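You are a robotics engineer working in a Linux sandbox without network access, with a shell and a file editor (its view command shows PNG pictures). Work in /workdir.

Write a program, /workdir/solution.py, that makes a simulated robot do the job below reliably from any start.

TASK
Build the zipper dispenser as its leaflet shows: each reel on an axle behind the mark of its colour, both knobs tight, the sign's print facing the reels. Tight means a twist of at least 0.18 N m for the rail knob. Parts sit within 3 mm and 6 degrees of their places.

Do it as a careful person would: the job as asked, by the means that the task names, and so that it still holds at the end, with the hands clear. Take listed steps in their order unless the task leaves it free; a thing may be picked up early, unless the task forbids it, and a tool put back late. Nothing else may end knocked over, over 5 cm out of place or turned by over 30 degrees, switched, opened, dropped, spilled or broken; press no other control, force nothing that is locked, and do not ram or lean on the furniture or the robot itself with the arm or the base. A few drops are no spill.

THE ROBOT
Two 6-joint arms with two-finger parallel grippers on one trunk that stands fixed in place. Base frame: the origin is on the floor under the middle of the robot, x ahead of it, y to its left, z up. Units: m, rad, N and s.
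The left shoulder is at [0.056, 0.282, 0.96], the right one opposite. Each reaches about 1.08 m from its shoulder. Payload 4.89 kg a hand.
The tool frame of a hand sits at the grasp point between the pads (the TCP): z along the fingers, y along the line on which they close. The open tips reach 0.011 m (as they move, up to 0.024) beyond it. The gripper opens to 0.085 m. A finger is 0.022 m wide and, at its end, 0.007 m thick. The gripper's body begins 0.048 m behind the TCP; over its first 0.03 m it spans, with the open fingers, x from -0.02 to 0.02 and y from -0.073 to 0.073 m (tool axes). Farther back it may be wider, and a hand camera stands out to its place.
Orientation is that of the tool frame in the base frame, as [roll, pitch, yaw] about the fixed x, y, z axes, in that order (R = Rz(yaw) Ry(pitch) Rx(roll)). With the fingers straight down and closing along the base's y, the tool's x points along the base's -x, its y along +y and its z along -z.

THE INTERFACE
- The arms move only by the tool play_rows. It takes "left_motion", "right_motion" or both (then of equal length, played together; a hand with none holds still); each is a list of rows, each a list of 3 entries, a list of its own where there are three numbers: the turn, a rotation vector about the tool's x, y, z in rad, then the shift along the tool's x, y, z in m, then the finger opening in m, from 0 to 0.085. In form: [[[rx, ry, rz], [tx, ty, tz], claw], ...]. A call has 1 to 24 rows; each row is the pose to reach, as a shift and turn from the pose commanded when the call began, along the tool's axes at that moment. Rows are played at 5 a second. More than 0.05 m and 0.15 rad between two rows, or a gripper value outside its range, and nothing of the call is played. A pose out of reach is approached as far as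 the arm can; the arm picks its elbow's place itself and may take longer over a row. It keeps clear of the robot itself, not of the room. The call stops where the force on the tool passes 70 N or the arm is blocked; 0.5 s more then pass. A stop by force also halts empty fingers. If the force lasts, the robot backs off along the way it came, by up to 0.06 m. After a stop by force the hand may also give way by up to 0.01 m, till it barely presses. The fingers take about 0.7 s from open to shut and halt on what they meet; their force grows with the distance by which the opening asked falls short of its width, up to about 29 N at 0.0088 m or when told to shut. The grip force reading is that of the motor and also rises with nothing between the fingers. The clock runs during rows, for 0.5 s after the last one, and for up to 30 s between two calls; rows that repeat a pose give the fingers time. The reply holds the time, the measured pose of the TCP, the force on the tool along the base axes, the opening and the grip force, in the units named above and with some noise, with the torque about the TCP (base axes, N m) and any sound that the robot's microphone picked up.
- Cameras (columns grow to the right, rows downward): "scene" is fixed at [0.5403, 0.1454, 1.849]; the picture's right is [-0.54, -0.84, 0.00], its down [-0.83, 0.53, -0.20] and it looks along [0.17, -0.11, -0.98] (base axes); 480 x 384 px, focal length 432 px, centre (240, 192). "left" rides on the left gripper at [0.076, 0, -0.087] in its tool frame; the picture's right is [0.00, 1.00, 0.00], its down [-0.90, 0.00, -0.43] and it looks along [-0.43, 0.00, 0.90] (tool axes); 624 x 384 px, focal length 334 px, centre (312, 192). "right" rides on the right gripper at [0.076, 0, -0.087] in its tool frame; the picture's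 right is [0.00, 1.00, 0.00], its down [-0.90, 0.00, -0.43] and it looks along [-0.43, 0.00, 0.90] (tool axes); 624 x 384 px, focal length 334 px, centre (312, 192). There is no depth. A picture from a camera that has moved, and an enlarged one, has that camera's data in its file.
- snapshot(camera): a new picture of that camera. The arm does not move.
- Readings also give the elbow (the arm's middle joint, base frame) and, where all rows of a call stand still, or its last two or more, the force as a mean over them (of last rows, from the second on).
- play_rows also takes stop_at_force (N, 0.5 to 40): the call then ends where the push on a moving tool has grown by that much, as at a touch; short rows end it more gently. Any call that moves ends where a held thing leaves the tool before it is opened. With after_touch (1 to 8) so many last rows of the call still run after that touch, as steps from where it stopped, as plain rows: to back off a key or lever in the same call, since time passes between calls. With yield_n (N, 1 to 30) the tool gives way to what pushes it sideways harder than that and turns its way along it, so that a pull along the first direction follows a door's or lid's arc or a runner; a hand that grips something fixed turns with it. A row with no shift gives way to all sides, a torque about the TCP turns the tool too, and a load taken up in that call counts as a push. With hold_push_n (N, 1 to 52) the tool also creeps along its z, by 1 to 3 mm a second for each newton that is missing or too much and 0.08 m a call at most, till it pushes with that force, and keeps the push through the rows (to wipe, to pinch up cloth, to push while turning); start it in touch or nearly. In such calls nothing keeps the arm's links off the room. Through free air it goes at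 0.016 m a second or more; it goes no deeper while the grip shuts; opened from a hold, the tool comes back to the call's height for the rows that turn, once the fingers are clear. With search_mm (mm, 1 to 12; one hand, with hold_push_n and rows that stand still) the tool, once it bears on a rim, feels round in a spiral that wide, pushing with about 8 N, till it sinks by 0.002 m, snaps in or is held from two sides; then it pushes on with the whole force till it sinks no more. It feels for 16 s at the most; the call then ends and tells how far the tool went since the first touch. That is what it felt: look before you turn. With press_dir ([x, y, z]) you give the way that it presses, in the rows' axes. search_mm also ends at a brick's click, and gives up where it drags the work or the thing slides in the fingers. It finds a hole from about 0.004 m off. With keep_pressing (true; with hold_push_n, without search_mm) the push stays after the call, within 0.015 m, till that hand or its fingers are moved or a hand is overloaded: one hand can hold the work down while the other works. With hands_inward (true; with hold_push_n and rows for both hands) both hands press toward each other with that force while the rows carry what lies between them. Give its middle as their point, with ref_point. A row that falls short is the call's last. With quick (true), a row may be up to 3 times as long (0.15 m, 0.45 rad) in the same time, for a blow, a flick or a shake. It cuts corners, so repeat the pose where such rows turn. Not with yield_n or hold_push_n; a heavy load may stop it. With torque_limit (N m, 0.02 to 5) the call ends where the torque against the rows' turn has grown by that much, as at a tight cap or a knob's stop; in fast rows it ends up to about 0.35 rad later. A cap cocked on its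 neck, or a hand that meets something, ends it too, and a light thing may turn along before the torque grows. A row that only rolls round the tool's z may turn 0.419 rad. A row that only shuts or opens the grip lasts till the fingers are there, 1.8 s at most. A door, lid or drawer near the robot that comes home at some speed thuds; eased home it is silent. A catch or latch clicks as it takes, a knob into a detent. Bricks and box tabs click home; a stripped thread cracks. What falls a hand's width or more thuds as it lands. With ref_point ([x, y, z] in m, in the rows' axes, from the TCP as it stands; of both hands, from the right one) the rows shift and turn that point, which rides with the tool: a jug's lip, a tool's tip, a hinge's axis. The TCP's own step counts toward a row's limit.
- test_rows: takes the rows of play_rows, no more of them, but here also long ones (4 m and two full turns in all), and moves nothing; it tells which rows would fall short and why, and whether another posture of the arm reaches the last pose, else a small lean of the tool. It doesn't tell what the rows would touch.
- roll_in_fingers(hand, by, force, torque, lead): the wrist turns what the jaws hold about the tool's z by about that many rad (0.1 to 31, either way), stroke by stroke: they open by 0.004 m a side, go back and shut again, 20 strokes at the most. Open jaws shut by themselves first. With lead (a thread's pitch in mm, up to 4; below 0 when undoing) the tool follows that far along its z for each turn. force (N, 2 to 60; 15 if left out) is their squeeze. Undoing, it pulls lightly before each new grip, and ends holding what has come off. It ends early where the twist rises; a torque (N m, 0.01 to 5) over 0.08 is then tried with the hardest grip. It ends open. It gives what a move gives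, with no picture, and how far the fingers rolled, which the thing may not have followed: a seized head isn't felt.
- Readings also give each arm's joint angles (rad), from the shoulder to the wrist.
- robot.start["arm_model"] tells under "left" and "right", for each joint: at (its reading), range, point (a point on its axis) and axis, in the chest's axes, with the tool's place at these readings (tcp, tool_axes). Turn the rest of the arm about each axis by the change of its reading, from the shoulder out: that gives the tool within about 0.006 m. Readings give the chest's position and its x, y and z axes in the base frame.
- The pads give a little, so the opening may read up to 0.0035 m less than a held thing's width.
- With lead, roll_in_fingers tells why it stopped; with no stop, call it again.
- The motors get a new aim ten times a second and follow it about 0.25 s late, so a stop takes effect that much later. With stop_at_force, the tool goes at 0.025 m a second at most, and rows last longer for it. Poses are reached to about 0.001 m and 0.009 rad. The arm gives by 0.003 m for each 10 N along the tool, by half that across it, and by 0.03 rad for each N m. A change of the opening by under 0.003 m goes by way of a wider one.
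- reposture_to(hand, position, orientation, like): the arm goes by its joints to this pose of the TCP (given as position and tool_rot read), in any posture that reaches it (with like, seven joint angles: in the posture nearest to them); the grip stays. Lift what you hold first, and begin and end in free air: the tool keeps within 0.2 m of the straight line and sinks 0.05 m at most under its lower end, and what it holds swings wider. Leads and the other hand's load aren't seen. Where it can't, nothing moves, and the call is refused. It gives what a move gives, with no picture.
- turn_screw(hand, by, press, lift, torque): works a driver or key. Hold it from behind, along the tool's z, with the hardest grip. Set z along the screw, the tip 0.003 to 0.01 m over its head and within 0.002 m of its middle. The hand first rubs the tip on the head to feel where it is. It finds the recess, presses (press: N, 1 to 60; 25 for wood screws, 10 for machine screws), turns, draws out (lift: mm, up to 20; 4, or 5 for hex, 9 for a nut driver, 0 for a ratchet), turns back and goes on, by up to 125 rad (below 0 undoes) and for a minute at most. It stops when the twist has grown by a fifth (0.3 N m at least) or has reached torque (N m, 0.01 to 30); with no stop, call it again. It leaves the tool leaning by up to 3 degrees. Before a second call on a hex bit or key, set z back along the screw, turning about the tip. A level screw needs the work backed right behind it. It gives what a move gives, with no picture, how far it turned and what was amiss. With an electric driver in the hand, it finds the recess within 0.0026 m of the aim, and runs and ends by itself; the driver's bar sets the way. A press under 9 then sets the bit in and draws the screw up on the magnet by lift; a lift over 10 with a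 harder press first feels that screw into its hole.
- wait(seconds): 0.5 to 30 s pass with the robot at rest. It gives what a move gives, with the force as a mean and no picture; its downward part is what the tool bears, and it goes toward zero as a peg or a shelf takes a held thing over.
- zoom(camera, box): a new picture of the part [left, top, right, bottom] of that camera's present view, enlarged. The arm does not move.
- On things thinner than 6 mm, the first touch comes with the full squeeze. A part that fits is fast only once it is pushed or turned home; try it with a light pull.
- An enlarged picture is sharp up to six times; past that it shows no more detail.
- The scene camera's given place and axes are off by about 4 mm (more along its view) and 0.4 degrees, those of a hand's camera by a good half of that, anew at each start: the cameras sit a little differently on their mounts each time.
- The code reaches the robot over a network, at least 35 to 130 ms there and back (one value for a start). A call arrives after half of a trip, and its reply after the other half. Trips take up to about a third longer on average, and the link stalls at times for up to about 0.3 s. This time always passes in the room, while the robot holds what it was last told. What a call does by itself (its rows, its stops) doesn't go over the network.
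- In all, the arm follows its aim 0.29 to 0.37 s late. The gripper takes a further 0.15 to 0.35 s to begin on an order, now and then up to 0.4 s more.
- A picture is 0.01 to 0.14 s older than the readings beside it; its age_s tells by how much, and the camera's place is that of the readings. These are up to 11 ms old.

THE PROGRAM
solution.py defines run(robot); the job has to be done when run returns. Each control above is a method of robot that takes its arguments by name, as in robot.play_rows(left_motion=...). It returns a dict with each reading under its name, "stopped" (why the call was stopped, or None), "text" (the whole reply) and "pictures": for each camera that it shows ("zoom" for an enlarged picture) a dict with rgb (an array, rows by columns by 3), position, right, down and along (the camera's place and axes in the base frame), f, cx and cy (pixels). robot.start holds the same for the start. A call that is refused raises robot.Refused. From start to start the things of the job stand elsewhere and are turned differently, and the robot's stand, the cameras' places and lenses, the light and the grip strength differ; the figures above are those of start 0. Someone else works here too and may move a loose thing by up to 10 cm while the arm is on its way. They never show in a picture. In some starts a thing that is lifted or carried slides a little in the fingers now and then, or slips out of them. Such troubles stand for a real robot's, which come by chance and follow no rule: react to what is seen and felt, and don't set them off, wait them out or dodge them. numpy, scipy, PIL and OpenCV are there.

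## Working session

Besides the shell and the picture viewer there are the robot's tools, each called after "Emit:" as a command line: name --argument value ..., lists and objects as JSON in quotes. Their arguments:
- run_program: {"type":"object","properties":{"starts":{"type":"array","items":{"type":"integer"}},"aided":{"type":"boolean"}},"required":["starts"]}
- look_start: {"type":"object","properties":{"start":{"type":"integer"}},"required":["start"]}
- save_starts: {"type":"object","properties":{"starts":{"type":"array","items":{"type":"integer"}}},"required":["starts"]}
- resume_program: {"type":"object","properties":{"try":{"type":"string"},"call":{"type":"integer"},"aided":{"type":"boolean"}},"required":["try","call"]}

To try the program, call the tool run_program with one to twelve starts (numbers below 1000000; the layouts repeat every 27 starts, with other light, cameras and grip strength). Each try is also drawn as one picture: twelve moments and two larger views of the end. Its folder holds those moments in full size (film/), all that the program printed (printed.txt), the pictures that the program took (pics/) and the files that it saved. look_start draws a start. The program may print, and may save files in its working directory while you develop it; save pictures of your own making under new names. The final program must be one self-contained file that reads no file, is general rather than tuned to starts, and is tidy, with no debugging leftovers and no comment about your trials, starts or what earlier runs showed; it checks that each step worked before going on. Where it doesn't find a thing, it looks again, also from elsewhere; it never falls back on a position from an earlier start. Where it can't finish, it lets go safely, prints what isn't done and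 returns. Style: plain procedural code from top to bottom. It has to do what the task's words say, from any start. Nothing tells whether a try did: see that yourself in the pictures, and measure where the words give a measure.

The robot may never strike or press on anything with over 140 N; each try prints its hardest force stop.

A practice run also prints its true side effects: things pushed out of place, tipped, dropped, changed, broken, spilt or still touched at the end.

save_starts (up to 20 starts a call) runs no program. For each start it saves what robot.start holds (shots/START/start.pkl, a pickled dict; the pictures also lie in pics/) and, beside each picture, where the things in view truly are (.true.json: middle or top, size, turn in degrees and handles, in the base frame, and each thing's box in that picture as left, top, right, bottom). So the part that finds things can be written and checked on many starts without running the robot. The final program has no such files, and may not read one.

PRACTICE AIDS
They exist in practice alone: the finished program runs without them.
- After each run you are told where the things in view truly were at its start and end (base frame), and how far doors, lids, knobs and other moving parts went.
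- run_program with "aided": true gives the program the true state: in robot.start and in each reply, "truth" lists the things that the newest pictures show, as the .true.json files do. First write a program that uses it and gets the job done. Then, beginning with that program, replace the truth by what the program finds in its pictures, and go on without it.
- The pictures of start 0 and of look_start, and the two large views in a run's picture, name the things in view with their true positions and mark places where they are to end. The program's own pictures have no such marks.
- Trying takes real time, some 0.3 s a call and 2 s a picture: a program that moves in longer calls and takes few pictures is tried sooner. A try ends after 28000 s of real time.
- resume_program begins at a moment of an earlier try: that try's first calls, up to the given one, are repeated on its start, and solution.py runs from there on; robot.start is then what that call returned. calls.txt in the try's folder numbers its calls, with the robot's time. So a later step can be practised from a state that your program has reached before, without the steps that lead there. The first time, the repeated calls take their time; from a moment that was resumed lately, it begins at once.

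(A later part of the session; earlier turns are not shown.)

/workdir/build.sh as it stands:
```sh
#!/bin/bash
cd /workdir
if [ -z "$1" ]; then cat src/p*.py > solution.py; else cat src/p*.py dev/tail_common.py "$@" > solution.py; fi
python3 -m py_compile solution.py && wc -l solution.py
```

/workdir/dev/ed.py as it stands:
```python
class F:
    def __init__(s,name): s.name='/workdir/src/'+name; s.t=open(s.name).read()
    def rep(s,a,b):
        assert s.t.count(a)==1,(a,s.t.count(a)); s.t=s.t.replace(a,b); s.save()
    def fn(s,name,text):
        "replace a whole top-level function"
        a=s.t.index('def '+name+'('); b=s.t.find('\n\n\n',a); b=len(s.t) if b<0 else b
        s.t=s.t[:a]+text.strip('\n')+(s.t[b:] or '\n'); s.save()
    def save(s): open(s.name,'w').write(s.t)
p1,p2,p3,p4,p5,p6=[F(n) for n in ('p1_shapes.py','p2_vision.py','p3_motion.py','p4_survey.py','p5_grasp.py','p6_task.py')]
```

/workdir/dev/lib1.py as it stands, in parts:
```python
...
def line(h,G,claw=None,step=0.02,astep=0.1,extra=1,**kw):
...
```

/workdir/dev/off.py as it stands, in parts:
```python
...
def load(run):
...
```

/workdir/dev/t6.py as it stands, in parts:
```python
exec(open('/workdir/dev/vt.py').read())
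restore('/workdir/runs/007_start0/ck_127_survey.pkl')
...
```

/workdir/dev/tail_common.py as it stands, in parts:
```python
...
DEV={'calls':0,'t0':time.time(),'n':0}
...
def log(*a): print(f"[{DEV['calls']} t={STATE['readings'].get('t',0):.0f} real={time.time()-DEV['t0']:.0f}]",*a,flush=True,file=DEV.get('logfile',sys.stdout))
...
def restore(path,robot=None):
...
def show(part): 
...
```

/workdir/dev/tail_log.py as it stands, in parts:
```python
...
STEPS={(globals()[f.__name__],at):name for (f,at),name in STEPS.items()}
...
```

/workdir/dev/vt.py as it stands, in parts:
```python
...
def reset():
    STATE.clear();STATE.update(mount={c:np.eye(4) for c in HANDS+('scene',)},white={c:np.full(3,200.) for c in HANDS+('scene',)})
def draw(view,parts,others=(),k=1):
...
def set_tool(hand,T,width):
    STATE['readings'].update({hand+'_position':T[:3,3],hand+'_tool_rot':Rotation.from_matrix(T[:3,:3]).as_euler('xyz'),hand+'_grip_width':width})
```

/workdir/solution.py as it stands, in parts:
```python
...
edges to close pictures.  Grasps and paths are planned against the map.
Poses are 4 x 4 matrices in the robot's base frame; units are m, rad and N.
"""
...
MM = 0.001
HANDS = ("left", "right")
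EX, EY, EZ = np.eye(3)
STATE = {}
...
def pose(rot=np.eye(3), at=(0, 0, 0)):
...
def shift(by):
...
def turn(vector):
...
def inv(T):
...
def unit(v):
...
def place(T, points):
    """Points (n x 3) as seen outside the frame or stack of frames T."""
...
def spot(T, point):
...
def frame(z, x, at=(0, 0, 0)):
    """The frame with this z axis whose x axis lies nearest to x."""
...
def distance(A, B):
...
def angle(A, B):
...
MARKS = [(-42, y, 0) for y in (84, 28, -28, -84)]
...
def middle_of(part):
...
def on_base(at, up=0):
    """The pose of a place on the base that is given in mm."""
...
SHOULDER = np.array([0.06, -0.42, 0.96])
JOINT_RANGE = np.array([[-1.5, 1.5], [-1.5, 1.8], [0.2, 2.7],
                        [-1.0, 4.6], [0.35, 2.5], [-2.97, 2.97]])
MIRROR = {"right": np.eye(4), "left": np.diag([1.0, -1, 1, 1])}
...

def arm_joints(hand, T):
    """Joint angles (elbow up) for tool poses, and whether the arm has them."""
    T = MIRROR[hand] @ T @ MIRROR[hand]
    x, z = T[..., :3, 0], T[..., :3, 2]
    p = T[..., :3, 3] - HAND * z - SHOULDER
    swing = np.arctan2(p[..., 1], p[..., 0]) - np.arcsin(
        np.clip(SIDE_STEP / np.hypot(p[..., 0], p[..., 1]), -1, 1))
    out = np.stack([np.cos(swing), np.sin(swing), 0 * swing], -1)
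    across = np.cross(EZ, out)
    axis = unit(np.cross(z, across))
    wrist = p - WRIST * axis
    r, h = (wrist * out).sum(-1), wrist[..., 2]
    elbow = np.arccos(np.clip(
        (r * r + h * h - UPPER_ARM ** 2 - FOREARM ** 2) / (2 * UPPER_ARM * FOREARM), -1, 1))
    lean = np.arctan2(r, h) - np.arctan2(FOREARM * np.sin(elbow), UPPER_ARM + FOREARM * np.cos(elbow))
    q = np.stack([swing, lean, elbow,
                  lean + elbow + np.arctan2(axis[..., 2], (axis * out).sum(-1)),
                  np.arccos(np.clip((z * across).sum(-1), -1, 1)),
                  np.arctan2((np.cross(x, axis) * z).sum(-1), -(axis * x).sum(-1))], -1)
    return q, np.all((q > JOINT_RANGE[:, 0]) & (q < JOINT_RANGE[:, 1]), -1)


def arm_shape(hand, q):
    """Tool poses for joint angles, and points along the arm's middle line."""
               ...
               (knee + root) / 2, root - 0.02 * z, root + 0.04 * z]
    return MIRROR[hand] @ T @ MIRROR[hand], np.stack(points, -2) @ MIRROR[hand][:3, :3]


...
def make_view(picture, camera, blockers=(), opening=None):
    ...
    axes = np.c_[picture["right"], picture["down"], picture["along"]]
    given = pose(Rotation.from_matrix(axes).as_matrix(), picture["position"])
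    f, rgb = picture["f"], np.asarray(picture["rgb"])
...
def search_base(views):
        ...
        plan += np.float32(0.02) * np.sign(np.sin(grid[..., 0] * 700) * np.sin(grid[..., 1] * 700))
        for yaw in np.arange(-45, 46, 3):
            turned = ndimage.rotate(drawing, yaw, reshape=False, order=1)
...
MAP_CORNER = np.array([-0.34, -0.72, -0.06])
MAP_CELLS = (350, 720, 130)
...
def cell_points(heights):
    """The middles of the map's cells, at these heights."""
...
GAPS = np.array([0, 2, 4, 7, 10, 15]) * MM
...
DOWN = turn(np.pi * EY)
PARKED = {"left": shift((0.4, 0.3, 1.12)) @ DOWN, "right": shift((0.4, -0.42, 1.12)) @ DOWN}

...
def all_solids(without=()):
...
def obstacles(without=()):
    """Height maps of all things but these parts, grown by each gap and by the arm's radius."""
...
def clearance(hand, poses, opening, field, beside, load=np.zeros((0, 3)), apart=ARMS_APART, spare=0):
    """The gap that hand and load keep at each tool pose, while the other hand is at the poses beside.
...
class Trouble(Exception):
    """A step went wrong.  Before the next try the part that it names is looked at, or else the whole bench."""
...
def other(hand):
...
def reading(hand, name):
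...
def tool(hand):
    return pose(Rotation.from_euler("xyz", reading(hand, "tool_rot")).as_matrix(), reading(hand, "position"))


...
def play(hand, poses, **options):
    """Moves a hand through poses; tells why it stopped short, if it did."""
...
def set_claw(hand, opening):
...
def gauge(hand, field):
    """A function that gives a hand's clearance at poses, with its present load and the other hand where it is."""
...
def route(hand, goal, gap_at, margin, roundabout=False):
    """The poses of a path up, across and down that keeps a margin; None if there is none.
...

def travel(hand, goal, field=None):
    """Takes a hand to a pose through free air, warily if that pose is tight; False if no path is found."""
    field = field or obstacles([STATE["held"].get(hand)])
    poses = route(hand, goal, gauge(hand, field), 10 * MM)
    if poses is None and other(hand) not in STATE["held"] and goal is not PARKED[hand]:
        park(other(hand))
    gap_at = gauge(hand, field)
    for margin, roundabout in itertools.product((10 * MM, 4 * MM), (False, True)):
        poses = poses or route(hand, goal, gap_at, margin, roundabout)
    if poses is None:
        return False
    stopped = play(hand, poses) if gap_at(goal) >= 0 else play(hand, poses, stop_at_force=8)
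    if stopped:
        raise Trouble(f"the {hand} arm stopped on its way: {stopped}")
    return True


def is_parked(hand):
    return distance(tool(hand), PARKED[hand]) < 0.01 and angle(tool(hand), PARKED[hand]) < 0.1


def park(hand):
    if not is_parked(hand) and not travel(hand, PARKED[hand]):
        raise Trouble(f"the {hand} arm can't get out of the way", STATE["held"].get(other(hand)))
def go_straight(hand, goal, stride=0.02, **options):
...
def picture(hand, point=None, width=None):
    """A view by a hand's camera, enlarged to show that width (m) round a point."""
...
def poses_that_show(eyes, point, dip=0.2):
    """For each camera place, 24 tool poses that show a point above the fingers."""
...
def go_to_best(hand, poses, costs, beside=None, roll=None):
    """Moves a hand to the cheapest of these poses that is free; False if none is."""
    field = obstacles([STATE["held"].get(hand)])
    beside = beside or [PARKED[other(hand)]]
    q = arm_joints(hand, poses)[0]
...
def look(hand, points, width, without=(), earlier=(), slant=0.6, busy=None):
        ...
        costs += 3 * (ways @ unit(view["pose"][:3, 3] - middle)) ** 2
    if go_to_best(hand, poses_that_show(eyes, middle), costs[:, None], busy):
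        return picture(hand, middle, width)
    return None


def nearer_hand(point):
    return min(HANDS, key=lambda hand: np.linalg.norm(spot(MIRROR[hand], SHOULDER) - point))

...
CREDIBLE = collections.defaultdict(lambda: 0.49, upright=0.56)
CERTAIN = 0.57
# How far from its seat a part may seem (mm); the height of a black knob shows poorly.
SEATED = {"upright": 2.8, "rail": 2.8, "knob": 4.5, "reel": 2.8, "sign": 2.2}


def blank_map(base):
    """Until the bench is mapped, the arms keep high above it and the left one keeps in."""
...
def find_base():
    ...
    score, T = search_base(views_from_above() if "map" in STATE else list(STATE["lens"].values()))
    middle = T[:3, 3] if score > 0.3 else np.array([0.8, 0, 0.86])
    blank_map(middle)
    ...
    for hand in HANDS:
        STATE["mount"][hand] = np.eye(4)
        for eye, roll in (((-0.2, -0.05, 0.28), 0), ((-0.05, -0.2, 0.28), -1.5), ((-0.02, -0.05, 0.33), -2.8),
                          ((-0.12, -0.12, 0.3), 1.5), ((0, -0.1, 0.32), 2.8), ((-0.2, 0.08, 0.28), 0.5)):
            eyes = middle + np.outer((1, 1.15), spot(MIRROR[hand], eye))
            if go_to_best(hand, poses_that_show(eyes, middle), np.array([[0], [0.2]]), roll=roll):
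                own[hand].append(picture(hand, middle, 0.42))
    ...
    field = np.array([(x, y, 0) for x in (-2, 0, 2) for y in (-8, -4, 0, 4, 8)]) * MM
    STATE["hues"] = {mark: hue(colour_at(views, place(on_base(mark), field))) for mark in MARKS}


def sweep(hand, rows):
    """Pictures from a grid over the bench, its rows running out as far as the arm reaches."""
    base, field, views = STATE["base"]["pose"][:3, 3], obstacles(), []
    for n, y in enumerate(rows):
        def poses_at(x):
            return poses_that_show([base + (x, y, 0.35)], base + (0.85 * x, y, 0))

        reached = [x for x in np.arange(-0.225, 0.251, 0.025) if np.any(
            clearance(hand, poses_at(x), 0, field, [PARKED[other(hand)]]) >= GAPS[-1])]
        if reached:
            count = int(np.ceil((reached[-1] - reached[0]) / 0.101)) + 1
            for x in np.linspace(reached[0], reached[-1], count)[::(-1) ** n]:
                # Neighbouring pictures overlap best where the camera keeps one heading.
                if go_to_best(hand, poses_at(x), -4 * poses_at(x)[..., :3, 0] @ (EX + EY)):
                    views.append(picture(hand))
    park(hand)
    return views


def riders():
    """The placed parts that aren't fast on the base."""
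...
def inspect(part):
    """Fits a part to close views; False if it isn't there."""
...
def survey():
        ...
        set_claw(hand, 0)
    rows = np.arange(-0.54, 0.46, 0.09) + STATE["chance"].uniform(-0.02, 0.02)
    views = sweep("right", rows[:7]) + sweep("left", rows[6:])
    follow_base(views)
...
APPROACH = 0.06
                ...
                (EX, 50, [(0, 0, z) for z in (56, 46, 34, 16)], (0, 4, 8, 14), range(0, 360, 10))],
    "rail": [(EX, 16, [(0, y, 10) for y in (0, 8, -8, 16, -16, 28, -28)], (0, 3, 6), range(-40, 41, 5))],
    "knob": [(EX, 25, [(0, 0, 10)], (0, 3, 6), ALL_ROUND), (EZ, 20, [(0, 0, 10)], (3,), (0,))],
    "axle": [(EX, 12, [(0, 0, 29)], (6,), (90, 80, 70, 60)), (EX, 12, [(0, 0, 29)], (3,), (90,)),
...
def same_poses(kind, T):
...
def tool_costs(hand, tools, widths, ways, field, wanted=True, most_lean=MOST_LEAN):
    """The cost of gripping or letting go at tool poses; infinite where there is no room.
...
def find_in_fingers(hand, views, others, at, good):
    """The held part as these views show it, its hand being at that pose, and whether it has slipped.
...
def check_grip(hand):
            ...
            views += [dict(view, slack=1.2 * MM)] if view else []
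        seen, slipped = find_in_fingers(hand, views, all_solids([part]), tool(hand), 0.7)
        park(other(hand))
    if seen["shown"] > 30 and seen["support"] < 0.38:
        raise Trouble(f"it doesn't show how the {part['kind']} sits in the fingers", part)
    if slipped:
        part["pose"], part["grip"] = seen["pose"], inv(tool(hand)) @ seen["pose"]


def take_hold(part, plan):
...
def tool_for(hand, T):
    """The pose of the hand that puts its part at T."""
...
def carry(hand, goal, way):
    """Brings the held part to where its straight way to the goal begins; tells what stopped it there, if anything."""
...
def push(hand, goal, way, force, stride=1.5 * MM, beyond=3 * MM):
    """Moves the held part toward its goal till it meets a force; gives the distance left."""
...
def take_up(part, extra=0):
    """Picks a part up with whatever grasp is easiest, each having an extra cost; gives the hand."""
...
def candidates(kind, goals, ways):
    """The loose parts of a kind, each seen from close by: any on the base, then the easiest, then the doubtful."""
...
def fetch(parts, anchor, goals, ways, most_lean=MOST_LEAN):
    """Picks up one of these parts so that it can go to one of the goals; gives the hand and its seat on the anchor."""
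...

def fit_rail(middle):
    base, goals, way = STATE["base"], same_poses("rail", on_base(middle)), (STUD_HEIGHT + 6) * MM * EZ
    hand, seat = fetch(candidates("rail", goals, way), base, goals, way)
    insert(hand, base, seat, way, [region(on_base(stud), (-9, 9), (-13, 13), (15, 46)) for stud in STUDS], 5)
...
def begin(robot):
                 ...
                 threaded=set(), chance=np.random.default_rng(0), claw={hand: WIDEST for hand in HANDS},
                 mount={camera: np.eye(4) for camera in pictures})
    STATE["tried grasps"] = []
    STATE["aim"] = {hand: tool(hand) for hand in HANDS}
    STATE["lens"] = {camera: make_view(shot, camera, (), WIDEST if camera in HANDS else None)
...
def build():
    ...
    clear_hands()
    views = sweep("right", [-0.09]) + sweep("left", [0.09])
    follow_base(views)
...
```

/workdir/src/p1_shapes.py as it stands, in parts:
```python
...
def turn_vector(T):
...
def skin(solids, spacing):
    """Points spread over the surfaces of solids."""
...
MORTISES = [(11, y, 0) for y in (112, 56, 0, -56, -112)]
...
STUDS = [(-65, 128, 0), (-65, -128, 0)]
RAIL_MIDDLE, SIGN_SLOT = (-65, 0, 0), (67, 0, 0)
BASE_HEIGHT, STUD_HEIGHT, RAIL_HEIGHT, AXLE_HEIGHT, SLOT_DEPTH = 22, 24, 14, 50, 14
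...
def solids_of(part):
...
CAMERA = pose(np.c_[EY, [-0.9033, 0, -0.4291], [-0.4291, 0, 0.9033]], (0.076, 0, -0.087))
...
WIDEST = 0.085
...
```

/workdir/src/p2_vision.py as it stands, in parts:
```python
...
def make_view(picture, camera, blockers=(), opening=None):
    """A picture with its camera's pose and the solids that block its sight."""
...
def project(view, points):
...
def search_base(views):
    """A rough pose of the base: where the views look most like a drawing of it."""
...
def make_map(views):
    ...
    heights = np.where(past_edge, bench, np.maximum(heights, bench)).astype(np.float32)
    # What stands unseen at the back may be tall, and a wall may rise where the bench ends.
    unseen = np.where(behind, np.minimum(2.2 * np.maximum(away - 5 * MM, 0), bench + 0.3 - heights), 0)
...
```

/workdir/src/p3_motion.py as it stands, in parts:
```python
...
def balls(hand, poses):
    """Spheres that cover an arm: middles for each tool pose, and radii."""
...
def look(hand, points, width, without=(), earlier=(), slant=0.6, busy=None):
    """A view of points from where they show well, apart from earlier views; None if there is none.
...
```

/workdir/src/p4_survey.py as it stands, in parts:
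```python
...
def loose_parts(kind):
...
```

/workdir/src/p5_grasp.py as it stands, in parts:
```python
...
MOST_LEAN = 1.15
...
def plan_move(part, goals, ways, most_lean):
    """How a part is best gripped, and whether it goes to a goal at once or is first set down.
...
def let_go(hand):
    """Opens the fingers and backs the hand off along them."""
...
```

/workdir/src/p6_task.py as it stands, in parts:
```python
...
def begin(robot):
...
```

View /tmp/a.png

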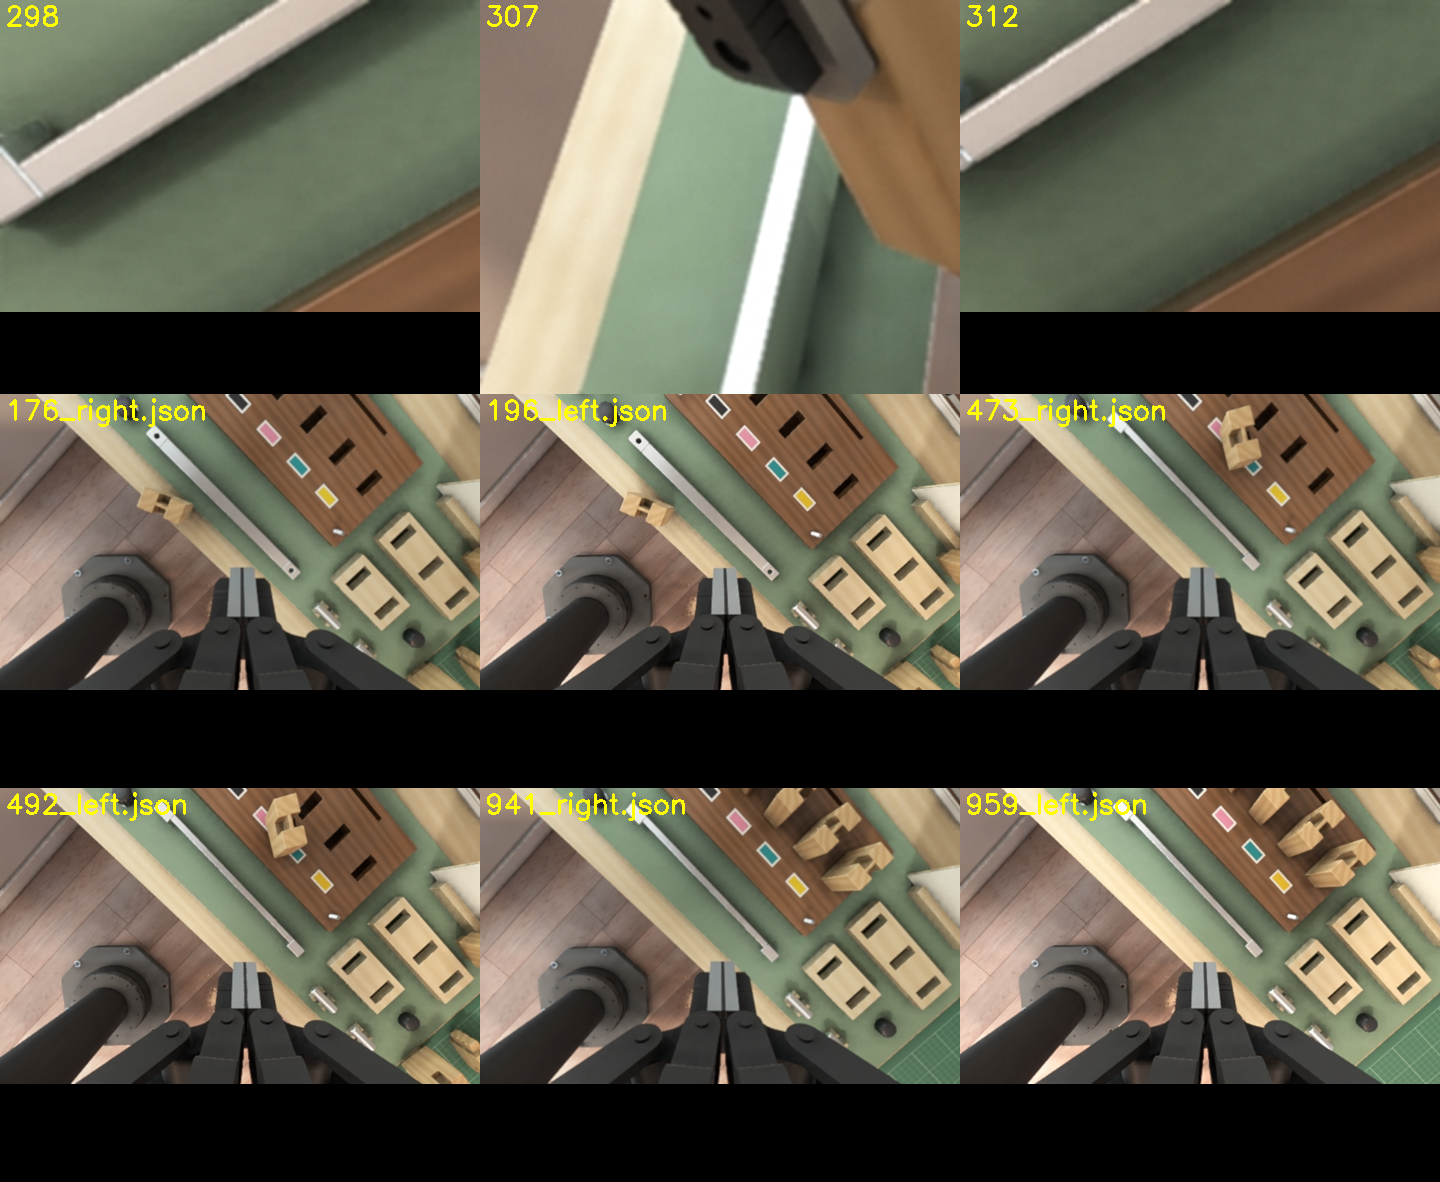

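```bash
cd /workdir && cat > /tmp/e.py <<'E'
exec(open('/workdir/dev/ed.py').read())
p1.rep("Poses are 4 x 4 matrices in the robot's base frame; units are m, rad and N.",
"Poses are 4 x 4 matrices in a work frame: the robot's base frame, turned so\nthat x runs square into the bench.  Units are m, rad and N.")
p1.rep("JOINT_RANGE = np.array([[-1.5, 1.5], [-1.5, 1.8], [0.2, 2.7],","JOINT_RANGE = np.array([[-2.3, 1.5], [-1.5, 1.8], [0.2, 2.75],")
p1.rep('''def arm_joints(hand, T):''','''def arm_frame(hand):
    """The frame in which an arm is like the right one."""
    return STATE["stand"] @ MIRROR[hand]


def arm_joints(hand, T):''')
p1.rep("    T = MIRROR[hand] @ T @ MIRROR[hand]\n    x, z","    T = inv(arm_frame(hand)) @ T @ MIRROR[hand]\n    x, z")
p1.rep("    return MIRROR[hand] @ T @ MIRROR[hand], np.stack(points, -2) @ MIRROR[hand][:3, :3]","    return arm_frame(hand) @ T @ MIRROR[hand], place(arm_frame(hand), np.stack(points, -2))")
p2.rep('given = pose(Rotation.from_matrix(axes)','given = STATE["stand"] @ pose(Rotation.from_matrix(axes)')
p2.rep("np.arange(-45, 46, 3)","np.arange(-60, 61, 3)")
p3.rep('''PARKED = {"left": shift((0.4, 0.3, 1.12)) @ DOWN, "right": shift((0.4, -0.42, 1.12)) @ DOWN}''','''PARKING = {"left": (0.34, -0.12, 0.16), "right": (0.34, 0, 0.16)}''')
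p3.rep('''    return pose(Rotation.from_euler("xyz", reading(hand, "tool_rot")).as_matrix(), reading(hand, "position"))
''','''    turned = Rotation.from_euler("xyz", reading(hand, "tool_rot")).as_matrix()
    return STATE["stand"] @ pose(turned, reading(hand, "position"))


def shoulder(hand):
    return spot(arm_frame(hand), SHOULDER)


def parked(hand):
    return shift(shoulder(hand) + PARKING[hand]) @ DOWN
''')
p3.fn('travel','''
def travel(hand, goal, field=None):
    """Takes a hand to a pose through free air, warily if that pose is tight; False if no path is found."""
    field = field or obstacles([STATE["held"].get(hand)])
    for _ in range(2):
        poses = route(hand, goal, gauge(hand, field), 10 * MM)
        if poses is None and other(hand) not in STATE["held"] and distance(goal, parked(hand)) > 0:
            park(other(hand))
        gap_at = gauge(hand, field)
        for margin, roundabout in itertools.product((10 * MM, 4 * MM), (False, True)):
            poses = poses or route(hand, goal, gap_at, margin, roundabout)
        if poses is None:
            return False
        stopped = play(hand, poses) if gap_at(goal) >= 0 else play(hand, poses, stop_at_force=8)
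        if not stopped:
            return True
        if stopped != "out of reach":
            break
    raise Trouble(f"the {hand} arm stopped on its way: {stopped}")
''')
p3.rep("distance(tool(hand), PARKED[hand]) < 0.01 and angle(tool(hand), PARKED[hand]) < 0.1","distance(tool(hand), parked(hand)) < 0.01 and angle(tool(hand), parked(hand)) < 0.1")
p3.rep("not travel(hand, PARKED[hand])","not travel(hand, parked(hand))")
p3.rep("[PARKED[other(hand)]]","[parked(other(hand))]")
p3.rep('''    if go_to_best(hand, poses_that_show(eyes, middle), costs[:, None], busy):
        return picture(hand, middle, width)
    return None
''','''    for farther in (0, 0.2):
        if go_to_best(hand, poses_that_show(eyes + farther * ways, middle), costs[:, None], busy):
            return picture(hand, middle, width)
    return None
''')
p3.rep("np.linalg.norm(spot(MIRROR[hand], SHOULDER) - point)","np.linalg.norm(shoulder(hand) - point)")
p5.rep("[PARKED[other(hand)]]","[parked(other(hand))]")

p4.fn('blank_map','''
def face(T):
    """Turns the work frame to the heading of a pose; gives that pose in the new frame."""
    change = turn(-np.arctan2(T[1, 0], T[0, 0]) * EZ)
    STATE["stand"] = change @ STATE["stand"]
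    STATE["aim"] = {hand: change @ aim for hand, aim in STATE["aim"].items()}
    return change @ T


def blank_map(base):
    """Until the bench is mapped, the arms keep high above it and the left one no farther out than it began."""
    STATE["corner"] = base + MAP_CORNER
    heights = np.full(MAP_CELLS[:2], base[2] + 0.145, np.float32)
    x, y, _ = np.moveaxis(cell_points(heights), -1, 0)
    outmost = max(shoulder("left")[1], spot(STATE["stand"], STATE["left start"])[1])
    unseen = np.clip(2 * (x - base[0] - 0.2), 0, 0.11) + 2.0 * (y > outmost + 0.14)
    STATE["map"], STATE["parts"] = {"heights": heights, "clutter": heights, "unseen": unseen, "fringe": False}, []
''')
p4.rep("middle = T[:3, 3] if score > 0.3","middle = face(T)[:3, 3] if score > 0.3")
p4.rep('''        STATE["mount"][hand] = np.eye(4)
''','''        STATE["mount"][hand], nearer = np.eye(4), unit((shoulder(hand) - middle) * (1, 1, 0))
''')
p4.rep('''            eyes = middle + np.outer((1, 1.15), spot(MIRROR[hand], eye))
            if go_to_best(hand, poses_that_show(eyes, middle), np.array([[0], [0.2]]), roll=roll):''',
'''            eyes = middle + np.outer((1, 1.15, 1, 1, 1), spot(MIRROR[hand], eye))
            eyes += np.outer((0, 0, 0.1, 0.2, 0.3), nearer)
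            if go_to_best(hand, poses_that_show(eyes, middle), np.c_[[0, 0.2, 0.3, 0.4, 0.5]], roll=roll):''')
p4.rep('''place(on_base(mark), field))) for mark in MARKS}
''','''place(on_base(mark), field))) for mark in MARKS}
    STATE["base"]["pose"] = face(STATE["base"]["pose"])
    blank_map(STATE["base"]["pose"][:3, 3])
''')
p4.fn('sweep','''
def sweep(hand, rows):
    """Pictures from those rows of a grid over the bench that lie on a hand's side, as far out as the arm reaches."""
    base, field, views = STATE["base"]["pose"][:3, 3], obstacles(), []
    rows = [y for y in rows if hand in (nearer_hand(base + (y + side * ROW_PITCH / 2) * EY) for side in (1, -1))]
    for n, y in enumerate(rows):
        def poses_at(x):
            return poses_that_show([base + (x, y, 0.35)], base + (0.85 * x, y, 0))

        reached = [x for x in np.arange(-0.225, 0.251, 0.025) if np.any(
            clearance(hand, poses_at(x), 0, field, [parked(other(hand))]) >= GAPS[-1])]
        if reached:
            count = int(np.ceil((reached[-1] - reached[0]) / 0.101)) + 1
            for x in np.linspace(reached[0], reached[-1], count)[::(-1) ** n]:
                # Neighbouring pictures overlap best where the camera keeps one heading.
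                if go_to_best(hand, poses_at(x), -4 * poses_at(x)[..., :3, 0] @ (EX + EY)):
                    views.append(picture(hand))
    park(hand)
    return views
''')
p4.rep("CERTAIN = 0.57\n","CERTAIN = 0.57\nROW_PITCH = 0.09\n")
p4.rep('''np.arange(-0.54, 0.46, 0.09)''','''np.arange(-0.54, 0.46, ROW_PITCH)''')
p4.rep('''sweep("right", rows[:7]) + sweep("left", rows[6:])''','''sweep("right", rows) + sweep("left", rows)''')
p6.rep('''sweep("right", [-0.09]) + sweep("left", [0.09])''','''[view for hand in HANDS for view in sweep(hand, (-ROW_PITCH, ROW_PITCH))]''')
p6.rep('''                 mount={camera: np.eye(4) for camera in pictures})
    STATE["tried grasps"] = []
''','''                 mount={camera: np.eye(4) for camera in pictures}, stand=np.eye(4))
    STATE["tried grasps"], STATE["left start"] = [], reading("left", "position")
''')
p5.rep('''        seen, slipped = find_in_fingers(hand, views, all_solids([part]), tool(hand), 0.7)
        park(other(hand))
    if seen["shown"] > 30 and seen["support"] < 0.38:
        raise Trouble(f"it doesn't show how the {part['kind']} sits in the fingers", part)
    if slipped:
        part["pose"], part["grip"] = seen["pose"], inv(tool(hand)) @ seen["pose"]
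''','''        seen, slipped = find_in_fingers(hand, views, all_solids([part]), tool(hand), 0.7)
    if slipped:
        part["pose"], part["grip"] = seen["pose"], inv(tool(hand)) @ seen["pose"]
    if len(views) > 1:
        park(other(hand))
    if seen["shown"] > 30 and seen["support"] < 0.38:
        raise Trouble(f"it doesn't show how the {part['kind']} sits in the fingers", part)
''')
p5.rep('''(0, 3, 6), range(-40, 41, 5))],
''','''(0, 3, 6), range(-40, 41, 5)),
             (EZ, 8, [(0, y, 10) for y in (0, 16, -16)], (1,), (0,))],
''')
p6.rep('''def fit_rail(middle):
''','''def on_its_feet(rail):
    """The rail; one on its side is first stood on the edge of its feet, leaning so little that it drops onto them."""
    if abs(rail["pose"][2, 2]) > 0.5:
        return rail
    foot, way = frame(EZ, np.cross(rail["pose"][:3, 1], EZ), middle_of(rail) - 8 * MM * EZ), 0.008 * EZ
    hand = take_up(rail)
    choices = [(T, 6 * lean + 10 * abs(x)) for lean in (0.4, 0.5, 0.6) for side in (1, -1)
               for x in np.arange(-0.04, 0.041, 0.02)
               for T in same_poses("rail", foot @ shift((x, 0, 0.011)) @ turn(side * lean * EY))]
    goals, costs = map(np.array, zip(*choices))
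    costs += tool_costs(hand, tool_for(hand, goals), 0, way, obstacles([rail]), most_lean=1.3)
    if np.isinf(costs.min()) or carry(hand, goals[costs.argmin()], way):
        raise Trouble("there is no room to stand the rail up")
    push(hand, goals[costs.argmin()], way, 2.5, 1 * MM, 0.015)
    set_claw(hand, rail["width"] + 4 * MM)
    del STATE["held"][hand]
    go_straight(hand, STATE["aim"][hand] @ shift(-APPROACH * EZ), 0.004)
    if not inspect(rail) or rail["pose"][2, 2] < 0.9:
        raise Trouble("the rail doesn't stand yet", rail)
    return rail


def fit_rail(middle):
''')
p6.rep('fetch(candidates("rail", goals, way), base','fetch(map(on_its_feet, candidates("rail", goals, way)), base')
E
python3 /tmp/e.py && sed -i 's/^    STATE.setdefault(.tried grasps.,\[\]);/    STATE.setdefault("stand",np.eye(4));STATE.setdefault("left start",np.array([0.55,0.3,1.05]));STATE.setdefault("tried grasps",[]);/' dev/tail_common.py && sed -i "s/STATE.clear();STATE.update(mount=/STATE.clear();STATE.update(stand=np.eye(4),mount=/" dev/vt.py && ./build.sh && python3 dev/lint.py; cp bak/solution_clean_1208.py solution.py; grep -n "PARKED" src/*.py; ls runs/029_start32/*.pkl | grep ck_
```

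```text
2545 solution.py
never used {'_'}
long lines []
runs/029_start32/ck_241_upright.pkl
runs/029_start32/ck_306_clear_hands.pkl
runs/029_start32/ck_43_clear_hands.pkl
```

```bash
cd /workdir && cat > /tmp/a.py <<'E'
exec(open('/workdir/dev/vt.py').read())
for s in (20,47,24,26,25,22,23,10):
    reset();d=pickle.load(open(f'/workdir/shots/{s}/start.pkl','rb'))
    vs=[make_view(shot,c,(),WIDEST if c in HANDS else None) for c,shot in d['pictures'].items()]
    t=time.time();sc,T=search_base(vs);print(s,round(sc,2),T[:3,3],np.degrees(np.arctan2(T[1,0],T[0,0])),round(time.time()-t,1))
E
cat > /tmp/b.py <<'E'
exec(open('/workdir/dev/vt.py').read())
class Fake:
    def __init__(s): s.n=0
    def test_rows(s,**k): return {'text':''}
    def play_rows(s,**k):
        r={'text':'','stopped':None}
        for h in HANDS:
            if h+'_motion' in k:
                a,b,c=k[h+'_motion'][-1];T=inv(STATE['stand'])@STATE['aim'][h]@pose(turn(np.array(a))[:3,:3],b)
                r.update({h+'_position':T[:3,3],h+'_tool_rot':Rotation.from_matrix(T[:3,:3]).as_euler('xyz'),h+'_grip_width':c})
        return r
def picture(hand,point=None,width=None):
    T=tool(hand)@CAMERA;return {'pose':T,'q':arm_joints(hand,tool(hand))[0]}
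restore('/workdir/runs/029_start32/ck_241_upright.pkl');STATE['robot']=Fake()
STATE['stand']=shift((0,0.15,0))@turn(-np.pi/4*EZ)
for h in HANDS:
    set_tool(h,inv(STATE['stand'])@parked(h),0);STATE['aim'][h]=tool(h);print(h,shoulder(h),arm_joints(h,tool(h)))
print('bench end',STATE['map']['unseen'].shape,cell_points(STATE['map']['heights'])[0,np.argmax(STATE['map']['unseen'][100]>1.5),1]-0.15)
base=STATE['base']
def rep(part,goals,ways,**k):
    t=time.time();p=plan_move(part,goals,ways,k.get('most_lean',MOST_LEAN))
    print(show(part),'->',p.get('hand'),round(p['cost'],2),p.get('rest'),'q',arm_joints(p['hand'],p['from']@inv(p['grip']))[0] if 'from' in p else '',round(time.time()-t,1))
for n,u in enumerate(loose_parts('upright')): rep(u,same_poses('upright',on_base(MORTISES[n])),0.022*EZ)
rep(loose_parts('rail')[0],same_poses('rail',on_base(RAIL_MIDDLE)),0.03*EZ)
rep(loose_parts('knob')[0],same_poses('knob',on_base(STUDS[0],14)),0.017*EZ,most_lean=0.05)
rep(loose_parts('sign')[0],on_base(SIGN_SLOT,-SLOT_DEPTH)[None],0.02*EZ,most_lean=1.45)
for r in loose_parts('reel'):
    goals=same_poses('axle',r['pose']);print('reel',middle_of(r))
    for a in loose_parts('axle'): rep(a,goals,0.043*goals[:,:3,2])
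    rep(r,same_poses('reel',base['pose']@shift(np.array([11,84,50])*MM)@turn(np.pi/2*EX)),0.028*EZ)
    v=look('right',skin(solids_of(r),0.02),0.17,(),(),0.9,[parked('left')]);print('   right look',v and (v['pose'][:3,3]-middle_of(r),v['q']))
E
python3 /tmp/a.py & python3 /tmp/b.py; wait
```

```text
20 0.55 [0.6 0.5 0.8] 45.00000000000001 2.0
47 0.56 [0.6 0.5 0.8] 45.00000000000001 1.9
24 0.56 [0.6 0.5 0.8] 45.00000000000001 1.8
26 0.59 [0.8 0.1 0.8] 0.0 1.9
25 0.47 [0.8 0.  0.8] 3.0000000000000004 1.9
22 0.43 [0.8 0.1 0.8] 0.0 2.0
23 0.51 [0.8 0.1 0.8] 0.0 1.8
10 0.46 [0.8 0.1 0.8] 0.0 1.9
left [0.3 0.4 1. ] (array([-0.8, -0.4,  1.9,  1.6,  1.6, -0. ]), np.True_)
right [-0.3 -0.2  1. ] (array([ 0.4, -0.4,  2. ,  1.5,  1.6, -0.4]), np.True_)
bench end (350, 720) 0.5093375708836168
upright [ 737.8 -366.7  777.2] tilt 0.2 yaw 172.8 sup 0.89 -> left 0.16 None q [ 0.2  1.1  0.7  1.8  1.6 -0.8] 3.0
upright [ 716.8 -132.8  788.2] tilt 0.2 yaw -0.1 sup 0.83 -> left 0.14 None q [-0.   0.6  1.7  2.3  1.6 -0.8] 0.7
upright [ 641.8 -303.6  786.3] tilt 0.1 yaw 0.6 sup 0.82 -> left 0.13 None q [ 0.2  0.8  1.2  2.1  1.6 -0.6] 0.7
upright [ 972.8 -247.9  777.7] tilt 0.1 yaw 26.3 sup 0.81 -> left 1.7 None q [-0.1  1.2  0.5  1.8  1.7  1.2] 0.5
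upright [ 745.2 -245.2  776.9] tilt 93.0 yaw -94.0 sup 0.89 -> left 4.48 None q [ 0.2  0.8  1.6  2.8  2.  -2.3] 19.5
rail [657.3  72.3 758.1] tilt 0.4 yaw -0.1 sup 0.82 -> left 0.42 None q [-0.3  0.3  2.3  2.6  1.6 -1.1] 1.5
knob [654.8 252.5 757.6] tilt 3.4 yaw 0.0 sup 0.88 -> left 0.61 None q [-0.7  0.2  2.5  2.7  1.6  1.4] 0.5
sign [ 893.8 -197.7  828. ] tilt 3.1 yaw -0.1 sup 0.75 -> left 0.23 None q [-0.1  0.9  0.9  1.7  1.5 -0.9] 0.4
reel [0.9 0.3 0.8]
axle [ 647.3 -142.6  765.2] tilt 89.8 yaw -0.1 sup 0.84 -> left 1.41 None q [ 0.2  0.7  1.7  2.3  1.9 -0.6] 0.4
axle [ 647.3 -232.5  765.4] tilt 89.5 yaw -0.2 sup 0.82 -> left 1.42 None q [0.1 0.7 1.7 2.5 1.5 2.4] 0.3
axle [653.5 407.4 766.1] tilt 90.1 yaw -0.2 sup 0.69 -> left 1.13 None q [-1.   0.1  2.6  2.8  1.7 -1.8] 0.3
axle [653.6 316.7 767.7] tilt 95.8 yaw -8.9 sup 0.60 -> left 1.07 None q [-1.1  0.   2.7  2.7  1.5  1.3] 0.3
reel [863.2 297.3 792.5] tilt 90.1 yaw 0.0 sup 0.77 -> left 0.32 None q [-0.8  0.3  2.   2.4  1.6 -0.1] 0.2
   right look (array([-0.3, -0.1,  0.2]), array([ 1.1,  0.9,  0.9,  2.6,  1.6, -0.4]))
reel [0.7 0.3 0.8]
axle [ 647.3 -142.6  765.2] tilt 89.8 yaw -0.1 sup 0.84 -> left 1.41 None q [ 0.2  0.7  1.7  2.3  1.9 -0.6] 0.3
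axle [ 647.3 -232.5  765.4] tilt 89.5 yaw -0.2 sup 0.82 -> left 1.42 None q [0.1 0.7 1.7 2.5 1.5 2.4] 0.3
axle [653.5 407.4 766.1] tilt 90.1 yaw -0.2 sup 0.69 -> left 1.13 None q [-1.   0.1  2.6  2.8  1.7 -1.8] 0.2
axle [653.6 316.7 767.7] tilt 95.8 yaw -8.9 sup 0.60 -> left 1.07 None q [-1.1  0.   2.7  2.7  1.5  1.3] 0.3
reel [745.2 297.2 791.2] tilt 89.9 yaw -0.1 sup 0.77 -> left 0.32 None q [-0.9  0.1  2.3  2.4  1.6 -0.1] 0.2
   right look (array([-0.1, -0.1,  0.1]), array([ 1.1,  1.2,  0.8,  2.8,  1.4, -1.1]))
reel [0.7 0.4 0.8]
axle [ 647.3 -142.6  765.2] tilt 89.8 yaw -0.1 sup 0.84 -> left 1.42 None q [ 0.2  0.7  1.7  2.3  1.9 -0.6] 0.3
axle [ 647.3 -232.5  765.4] tilt 89.5 yaw -0.2 sup 0.82 -> left 1.43 None q [0.1 0.7 1.7 2.5 1.5 2.4] 0.3
axle [653.5 407.4 766.1] tilt 90.1 yaw -0.2 sup 0.69 -> left 1.14 None q [-1.   0.1  2.6  2.8  1.7 -1.8] 0.2
axle [653.6 316.7 767.7] tilt 95.8 yaw -8.9 sup 0.60 -> left 1.08 None q [-1.1  0.   2.7  2.7  1.5  1.3] 0.2
reel [745.3 417.3 791.9] tilt 90.0 yaw -0.0 sup 0.76 -> left 0.33 None q [-1.2  0.1  2.4  2.5  1.6 -0.4] 0.2
   right look (array([-0.1, -0.1,  0.1]), array([ 1.2,  1.4,  0.7,  3.2,  1.4, -2.2]))
reel [0.9 0.4 0.8]
axle [ 647.3 -142.6  765.2] tilt 89.8 yaw -0.1 sup 0.84 -> left 1.42 None q [ 0.2  0.7  1.7  2.3  1.9 -0.6] 0.3
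axle [ 647.3 -232.5  765.4] tilt 89.5 yaw -0.2 sup 0.82 -> left 1.43 None q [0.1 0.7 1.7 2.5 1.5 2.4] 0.3
axle [653.5 407.4 766.1] tilt 90.1 yaw -0.2 sup 0.69 -> left 1.14 None q [-1.   0.1  2.6  2.8  1.7 -1.8] 0.2
axle [653.6 316.7 767.7] tilt 95.8 yaw -8.9 sup 0.60 -> left 1.08 None q [-1.1  0.   2.7  2.7  1.5  1.3] 0.2
reel [863.4 416.9 792.5] tilt 89.8 yaw 0.1 sup 0.78 -> left 0.33 None q [-1.1  0.3  2.1  2.4  1.6 -0.3] 0.2
   right look (array([-0.3, -0.1,  0.2]), array([ 1.3,  1.1,  1. ,  3.2,  1.9, -2.2]))
```

```bash
cd /workdir && cat > /tmp/e.py <<'E'
exec(open('/workdir/dev/ed.py').read())
p4.rep('''    outmost = max(shoulder("left")[1], spot(STATE["stand"], STATE["left start"])[1])
    unseen = np.clip(2 * (x - base[0] - 0.2), 0, 0.11) + 2.0 * (y > outmost + 0.14)
''','''    outmost = max(shoulder("left")[1] + 0.14, spot(STATE["stand"], STATE["left start"])[1] + 0.05)
    unseen = np.clip(2 * (x - base[0] - 0.2), 0, 0.11) + 2.0 * (y > outmost)
''')
E
python3 /tmp/e.py; cat > /tmp/c.py <<'E'
exec(open('/tmp/b.py').read().split("restore(")[0])
for s in (24,20):
    STATE.clear();d=pickle.load(open(f'/workdir/shots/{s}/start.pkl','rb'));r=Fake();r.start=d;begin(r)
    score,T=search_base(list(STATE['lens'].values()));middle=face(T)[:3,3];blank_map(middle);print(middle*1000,tool('left')[:3,3]*1000,gauge('left',obstacles())(tool('left')))
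    v=make_view(d['pictures']['left'],'left');im=v['rgb'].copy()
    for y in (0.45,0.5,0.55,0.6):
        p=project(v,np.array([[0.55,y,0.74],[0.95,y,0.74]])).astype(int);cv2.line(im,tuple(p[0]),tuple(p[1]),(255,0,0),1)
    if s==24: save([im])
    _play=play
    def play(hand,poses,**k):
        if hand=='left': STATE['maxy']=max(STATE.get('maxy',0),(balls(hand,np.array(poses))[0][...,1]+balls(hand,np.array(poses))[1]).max())
        return _play(hand,poses,**k)
    for hand in HANDS:
        nearer=unit((shoulder(hand)-middle)*(1,1,0))
        for eye, roll in (((-0.2, -0.05, 0.28), 0), ((-0.05, -0.2, 0.28), -1.5), ((-0.02, -0.05, 0.33), -2.8),((-0.12, -0.12, 0.3), 1.5), ((0, -0.1, 0.32), 2.8), ((-0.2, 0.08, 0.28), 0.5)):
            eyes = middle + np.outer((1, 1.15, 1, 1, 1), spot(MIRROR[hand], eye))
            eyes += np.outer((0, 0, 0.1, 0.2, 0.3), nearer);t=time.time()
            ok=go_to_best(hand, poses_that_show(eyes, middle), np.c_[[0, 0.2, 0.3, 0.4, 0.5]], roll=roll);v=picture(hand)
            print(hand,ok,(v['pose'][:3,3]-middle)*100,roll,v['q'],round(time.time()-t,1),STATE.get('maxy'))
        park(hand)
    if s==24:
        STATE['base']={'pose':shift(middle)};rows=np.arange(-0.54,0.46,0.09)
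        for hand in HANDS: STATE['claw'][hand]=0
        for hand in HANDS:
            t=time.time();vs=sweep(hand,rows);print(hand,len(vs),time.time()-t);print(np.array([np.r_[(v['pose'][:2,3]-middle[:2])*100,np.degrees(np.arctan2(-v['pose'][1,1],-v['pose'][0,1]))] for v in vs]).round().astype(int).tolist())
    play=_play
E
python3 /tmp/c.py
```

```text
[808.9 -73.5 770. ] [ 690.3  452.3 1027.5] -2.0
left True [-20.   5.  28.] 0 [-0.3 -0.1  2.2  2.5  1.7  0. ] 0.2 0.5293659241886004
left True [-5. 20. 28.] -1.5 [-0.8 -0.1  2.1  2.2  1.2 -1.5] 0.2 0.5293659241886004
left True [-2.  5. 33.] -2.8 [-0.4 -0.1  2.2  2.4  1.5 -2.8] 0.2 0.5293659241886004
left True [-12.  12.  30.] 1.5 [-1.  -0.3  2.5  2.5  0.9  1.4] 0.2 0.5293659241886004
left True [ 0. 10. 32.] 2.8 [-0.8 -0.1  2.3  2.4  1.2  2.7] 0.2 0.5293659241886004
left True [-20.  -8.  28.] 0.5 [-0.1 -0.   2.1  2.4  1.9  1.3] 0.2 0.5293659241886004
right True [-29.7  -7.4  28. ] 0 [ 0.8  0.8  1.1  2.4  1.4 -0.1] 0.2 0.5293659241886004
right True [-14.7 -22.4  28. ] -1.5 [ 0.7  0.9  0.9  2.3  1.1 -1.9] 0.2 0.5293659241886004
right True [-11.7  -7.4  33. ] -2.8 [ 0.9  1.   0.8  2.3  1.5 -2.7] 0.2 0.5293659241886004
right True [-12. -12.  30.] 1.5 [0.6 1.  0.8 2.3 1.  2.2] 0.2 0.5293659241886004
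right True [ -9.7 -12.4  32. ] 2.8 [0.7 1.  0.8 2.3 1.1 2.7] 0.2 0.5293659241886004
right True [-20.   8.  28.] 0.5 [1.  1.  0.8 2.3 1.7 1.6] 0.2 0.5293659241886004
left 68 12.352337837219238
[[-22, -54, -15], [-12, -54, -15], [-2, -54, -45], [10, -45, -30], [2, -45, 0], [-6, -45, 15], [-14, -45, 15], [-22, -45, 30], [-22, -36, 44], [-14, -36, 45], [-5, -36, 30], [3, -36, 30], [12, -36, 0], [20, -36, -61], [25, -27, 0], [16, -27, 30], [6, -27, 45], [-3, -27, 45], [-13, -27, 45], [-22, -27, 44], [-22, -18, 44], [-13, -18, 45], [-3, -18, 45], [6, -18, 45], [16, -18, 46], [25, -18, 15], [25, -9, 31], [16, -9, 46], [6, -9, 45], [-3, -9, 45], [-13, -9, 45], [-22, -9, 44], [-22, 0, 44], [-13, 0, 45], [-3, 0, 45], [6, 0, 45], [16, 0, 46], [25, 0, 46], [25, 9, 46], [16, 9, 46], [6, 9, 45], [-3, 9, 45], [-13, 9, 45], [-22, 9, 44], [-22, 18, 44], [-13, 18, 45], [-3, 18, 45], [6, 18, 45], [16, 18, 46], [25, 18, 46], [25, 27, 46], [16, 27, 46], [6, 27, 45], [-3, 27, 45], [-13, 27, 45], [-22, 27, 44], [-22, 36, 59], [-13, 36, 45], [-3, 36, 45], [6, 36, 45], [16, 36, 46], [25, 36, 46], [25, 45, 46], [16, 45, 46], [6, 45, 45], [-3, 45, 45], [-13, 45, 59], [-22, 45, 74]]
right 0 0.07632613182067871
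[]
[794.8 -82.  800. ] [ 705.6  417.1 1006.2] -2.0
left True [-20.   5.  28.] 0 [-0.2 -0.2  2.2  2.4  1.7  0.1] 0.2 0.509347317050119
left True [-5. 20. 28.] -1.5 [-0.7 -0.2  2.1  2.1  1.2 -1.4] 0.2 0.509347317050119
left True [-2.  5. 33.] -2.8 [-0.4 -0.1  2.1  2.3  1.5 -2.7] 0.2 0.509347317050119
left True [-12.  12.  30.] 1.5 [-1.  -0.4  2.5  2.4  0.9  1.4] 0.2 0.509347317050119
left True [ 0. 10. 32.] 2.8 [-0.8 -0.2  2.2  2.3  1.2  2.7] 0.2 0.509347317050119
left True [-20.  -8.  28.] 0.5 [-0.1 -0.   2.   2.3  1.9  1.3] 0.2 0.509347317050119
right True [-29.7  -7.4  28. ] 0 [ 0.8  0.7  1.1  2.4  1.4 -0.1] 0.2 0.509347317050119
right True [-14.7 -22.4  28. ] -1.5 [ 0.7  0.8  0.9  2.3  1.1 -1.9] 0.2 0.509347317050119
right True [-11.7  -7.4  33. ] -2.8 [ 0.9  0.9  0.8  2.3  1.5 -2.7] 0.2 0.509347317050119
right True [-12. -12.  30.] 1.5 [0.6 1.  0.8 2.3 1.  2.2] 0.2 0.509347317050119
right True [ -9.7 -12.4  32. ] 2.8 [0.7 0.9 0.8 2.2 1.1 2.7] 0.2 0.509347317050119
right True [-20.   8.  28.] 0.5 [0.9 0.9 0.8 2.3 1.6 1.5] 0.2 0.509347317050119
```

View /tmp/a.png

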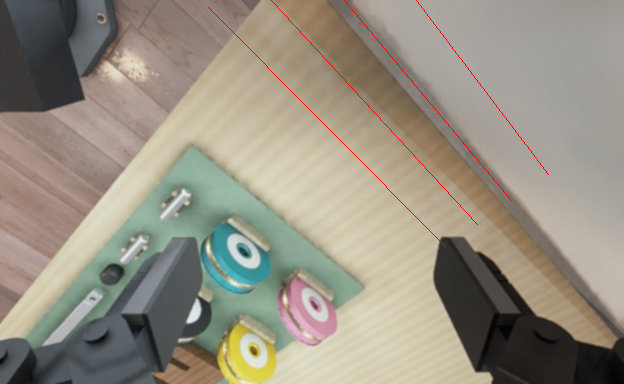

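```bash
cd /workdir && cat > /tmp/run.py <<'E'
_full=run
_cal=calibrate
def calibrate(hand,views,base):
    r=_cal(hand,views,base);log('calibrate',hand,len(views),show(r),STATE['mount'][hand][:3,3]*1000,np.degrees(turn_vector(STATE['mount'][hand])));return r
_feet=on_its_feet
def on_its_feet(rail):
    if DEV.pop('tip',0):
        hand=take_up(rail);way=0.008*EZ
        foot=STATE['base']['pose']@shift((-0.14,0,0));foot[2,3]=STATE['map']['tray']+0.018
        goals=np.array([T for side in (1,-1) for x in (0,-0.02,-0.04) for T in same_poses('rail',foot@shift((x,0,0))@turn(side*1.0*EY))])
        costs=tool_costs(hand,tool_for(hand,goals),0.016,way,obstacles([rail]),most_lean=1.3);log('tip',costs)
        carry(hand,goals[costs.argmin()],way);push(hand,goals[costs.argmin()],way,2.5,1*MM,0.003);let_go(hand)
        raise Trouble('injected',rail)
    log('feet?',show(rail));return _feet(rail)
def run(robot):
    if robot.start['left_position'][1]<0.6:
        edge=[x for x in robot.start['truth'] if x['name']=='guide rail'][0]['centre'][0]<0.62
        DEV['tip']=edge
        for k in list(STEPS):
            if k[0].__name__ not in (('fit_upright','fit_rail') if edge else ('fit_upright','fit_sign')): del STEPS[k]
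    _full(robot)
E
python3 - <<'E'
import pickle
E
grep -rn "truth" dev/*.py | head -5; ./build.sh dev/tail_log.py /tmp/run.py
```

```text
dev/e2.py:3:    ref=[t for t in robot.start['truth'] if t['name'].startswith('black')][0]['centre']
dev/inject.py:18:def truth_log(kind):
dev/inject.py:19:    for t in DEV.get('truth',[]):
dev/inject.py:20:        if kind in str(t.get('name','')): log('   truth',str(t)[:260])
dev/t4.py:3:def truth(s):
2730 solution.py
```

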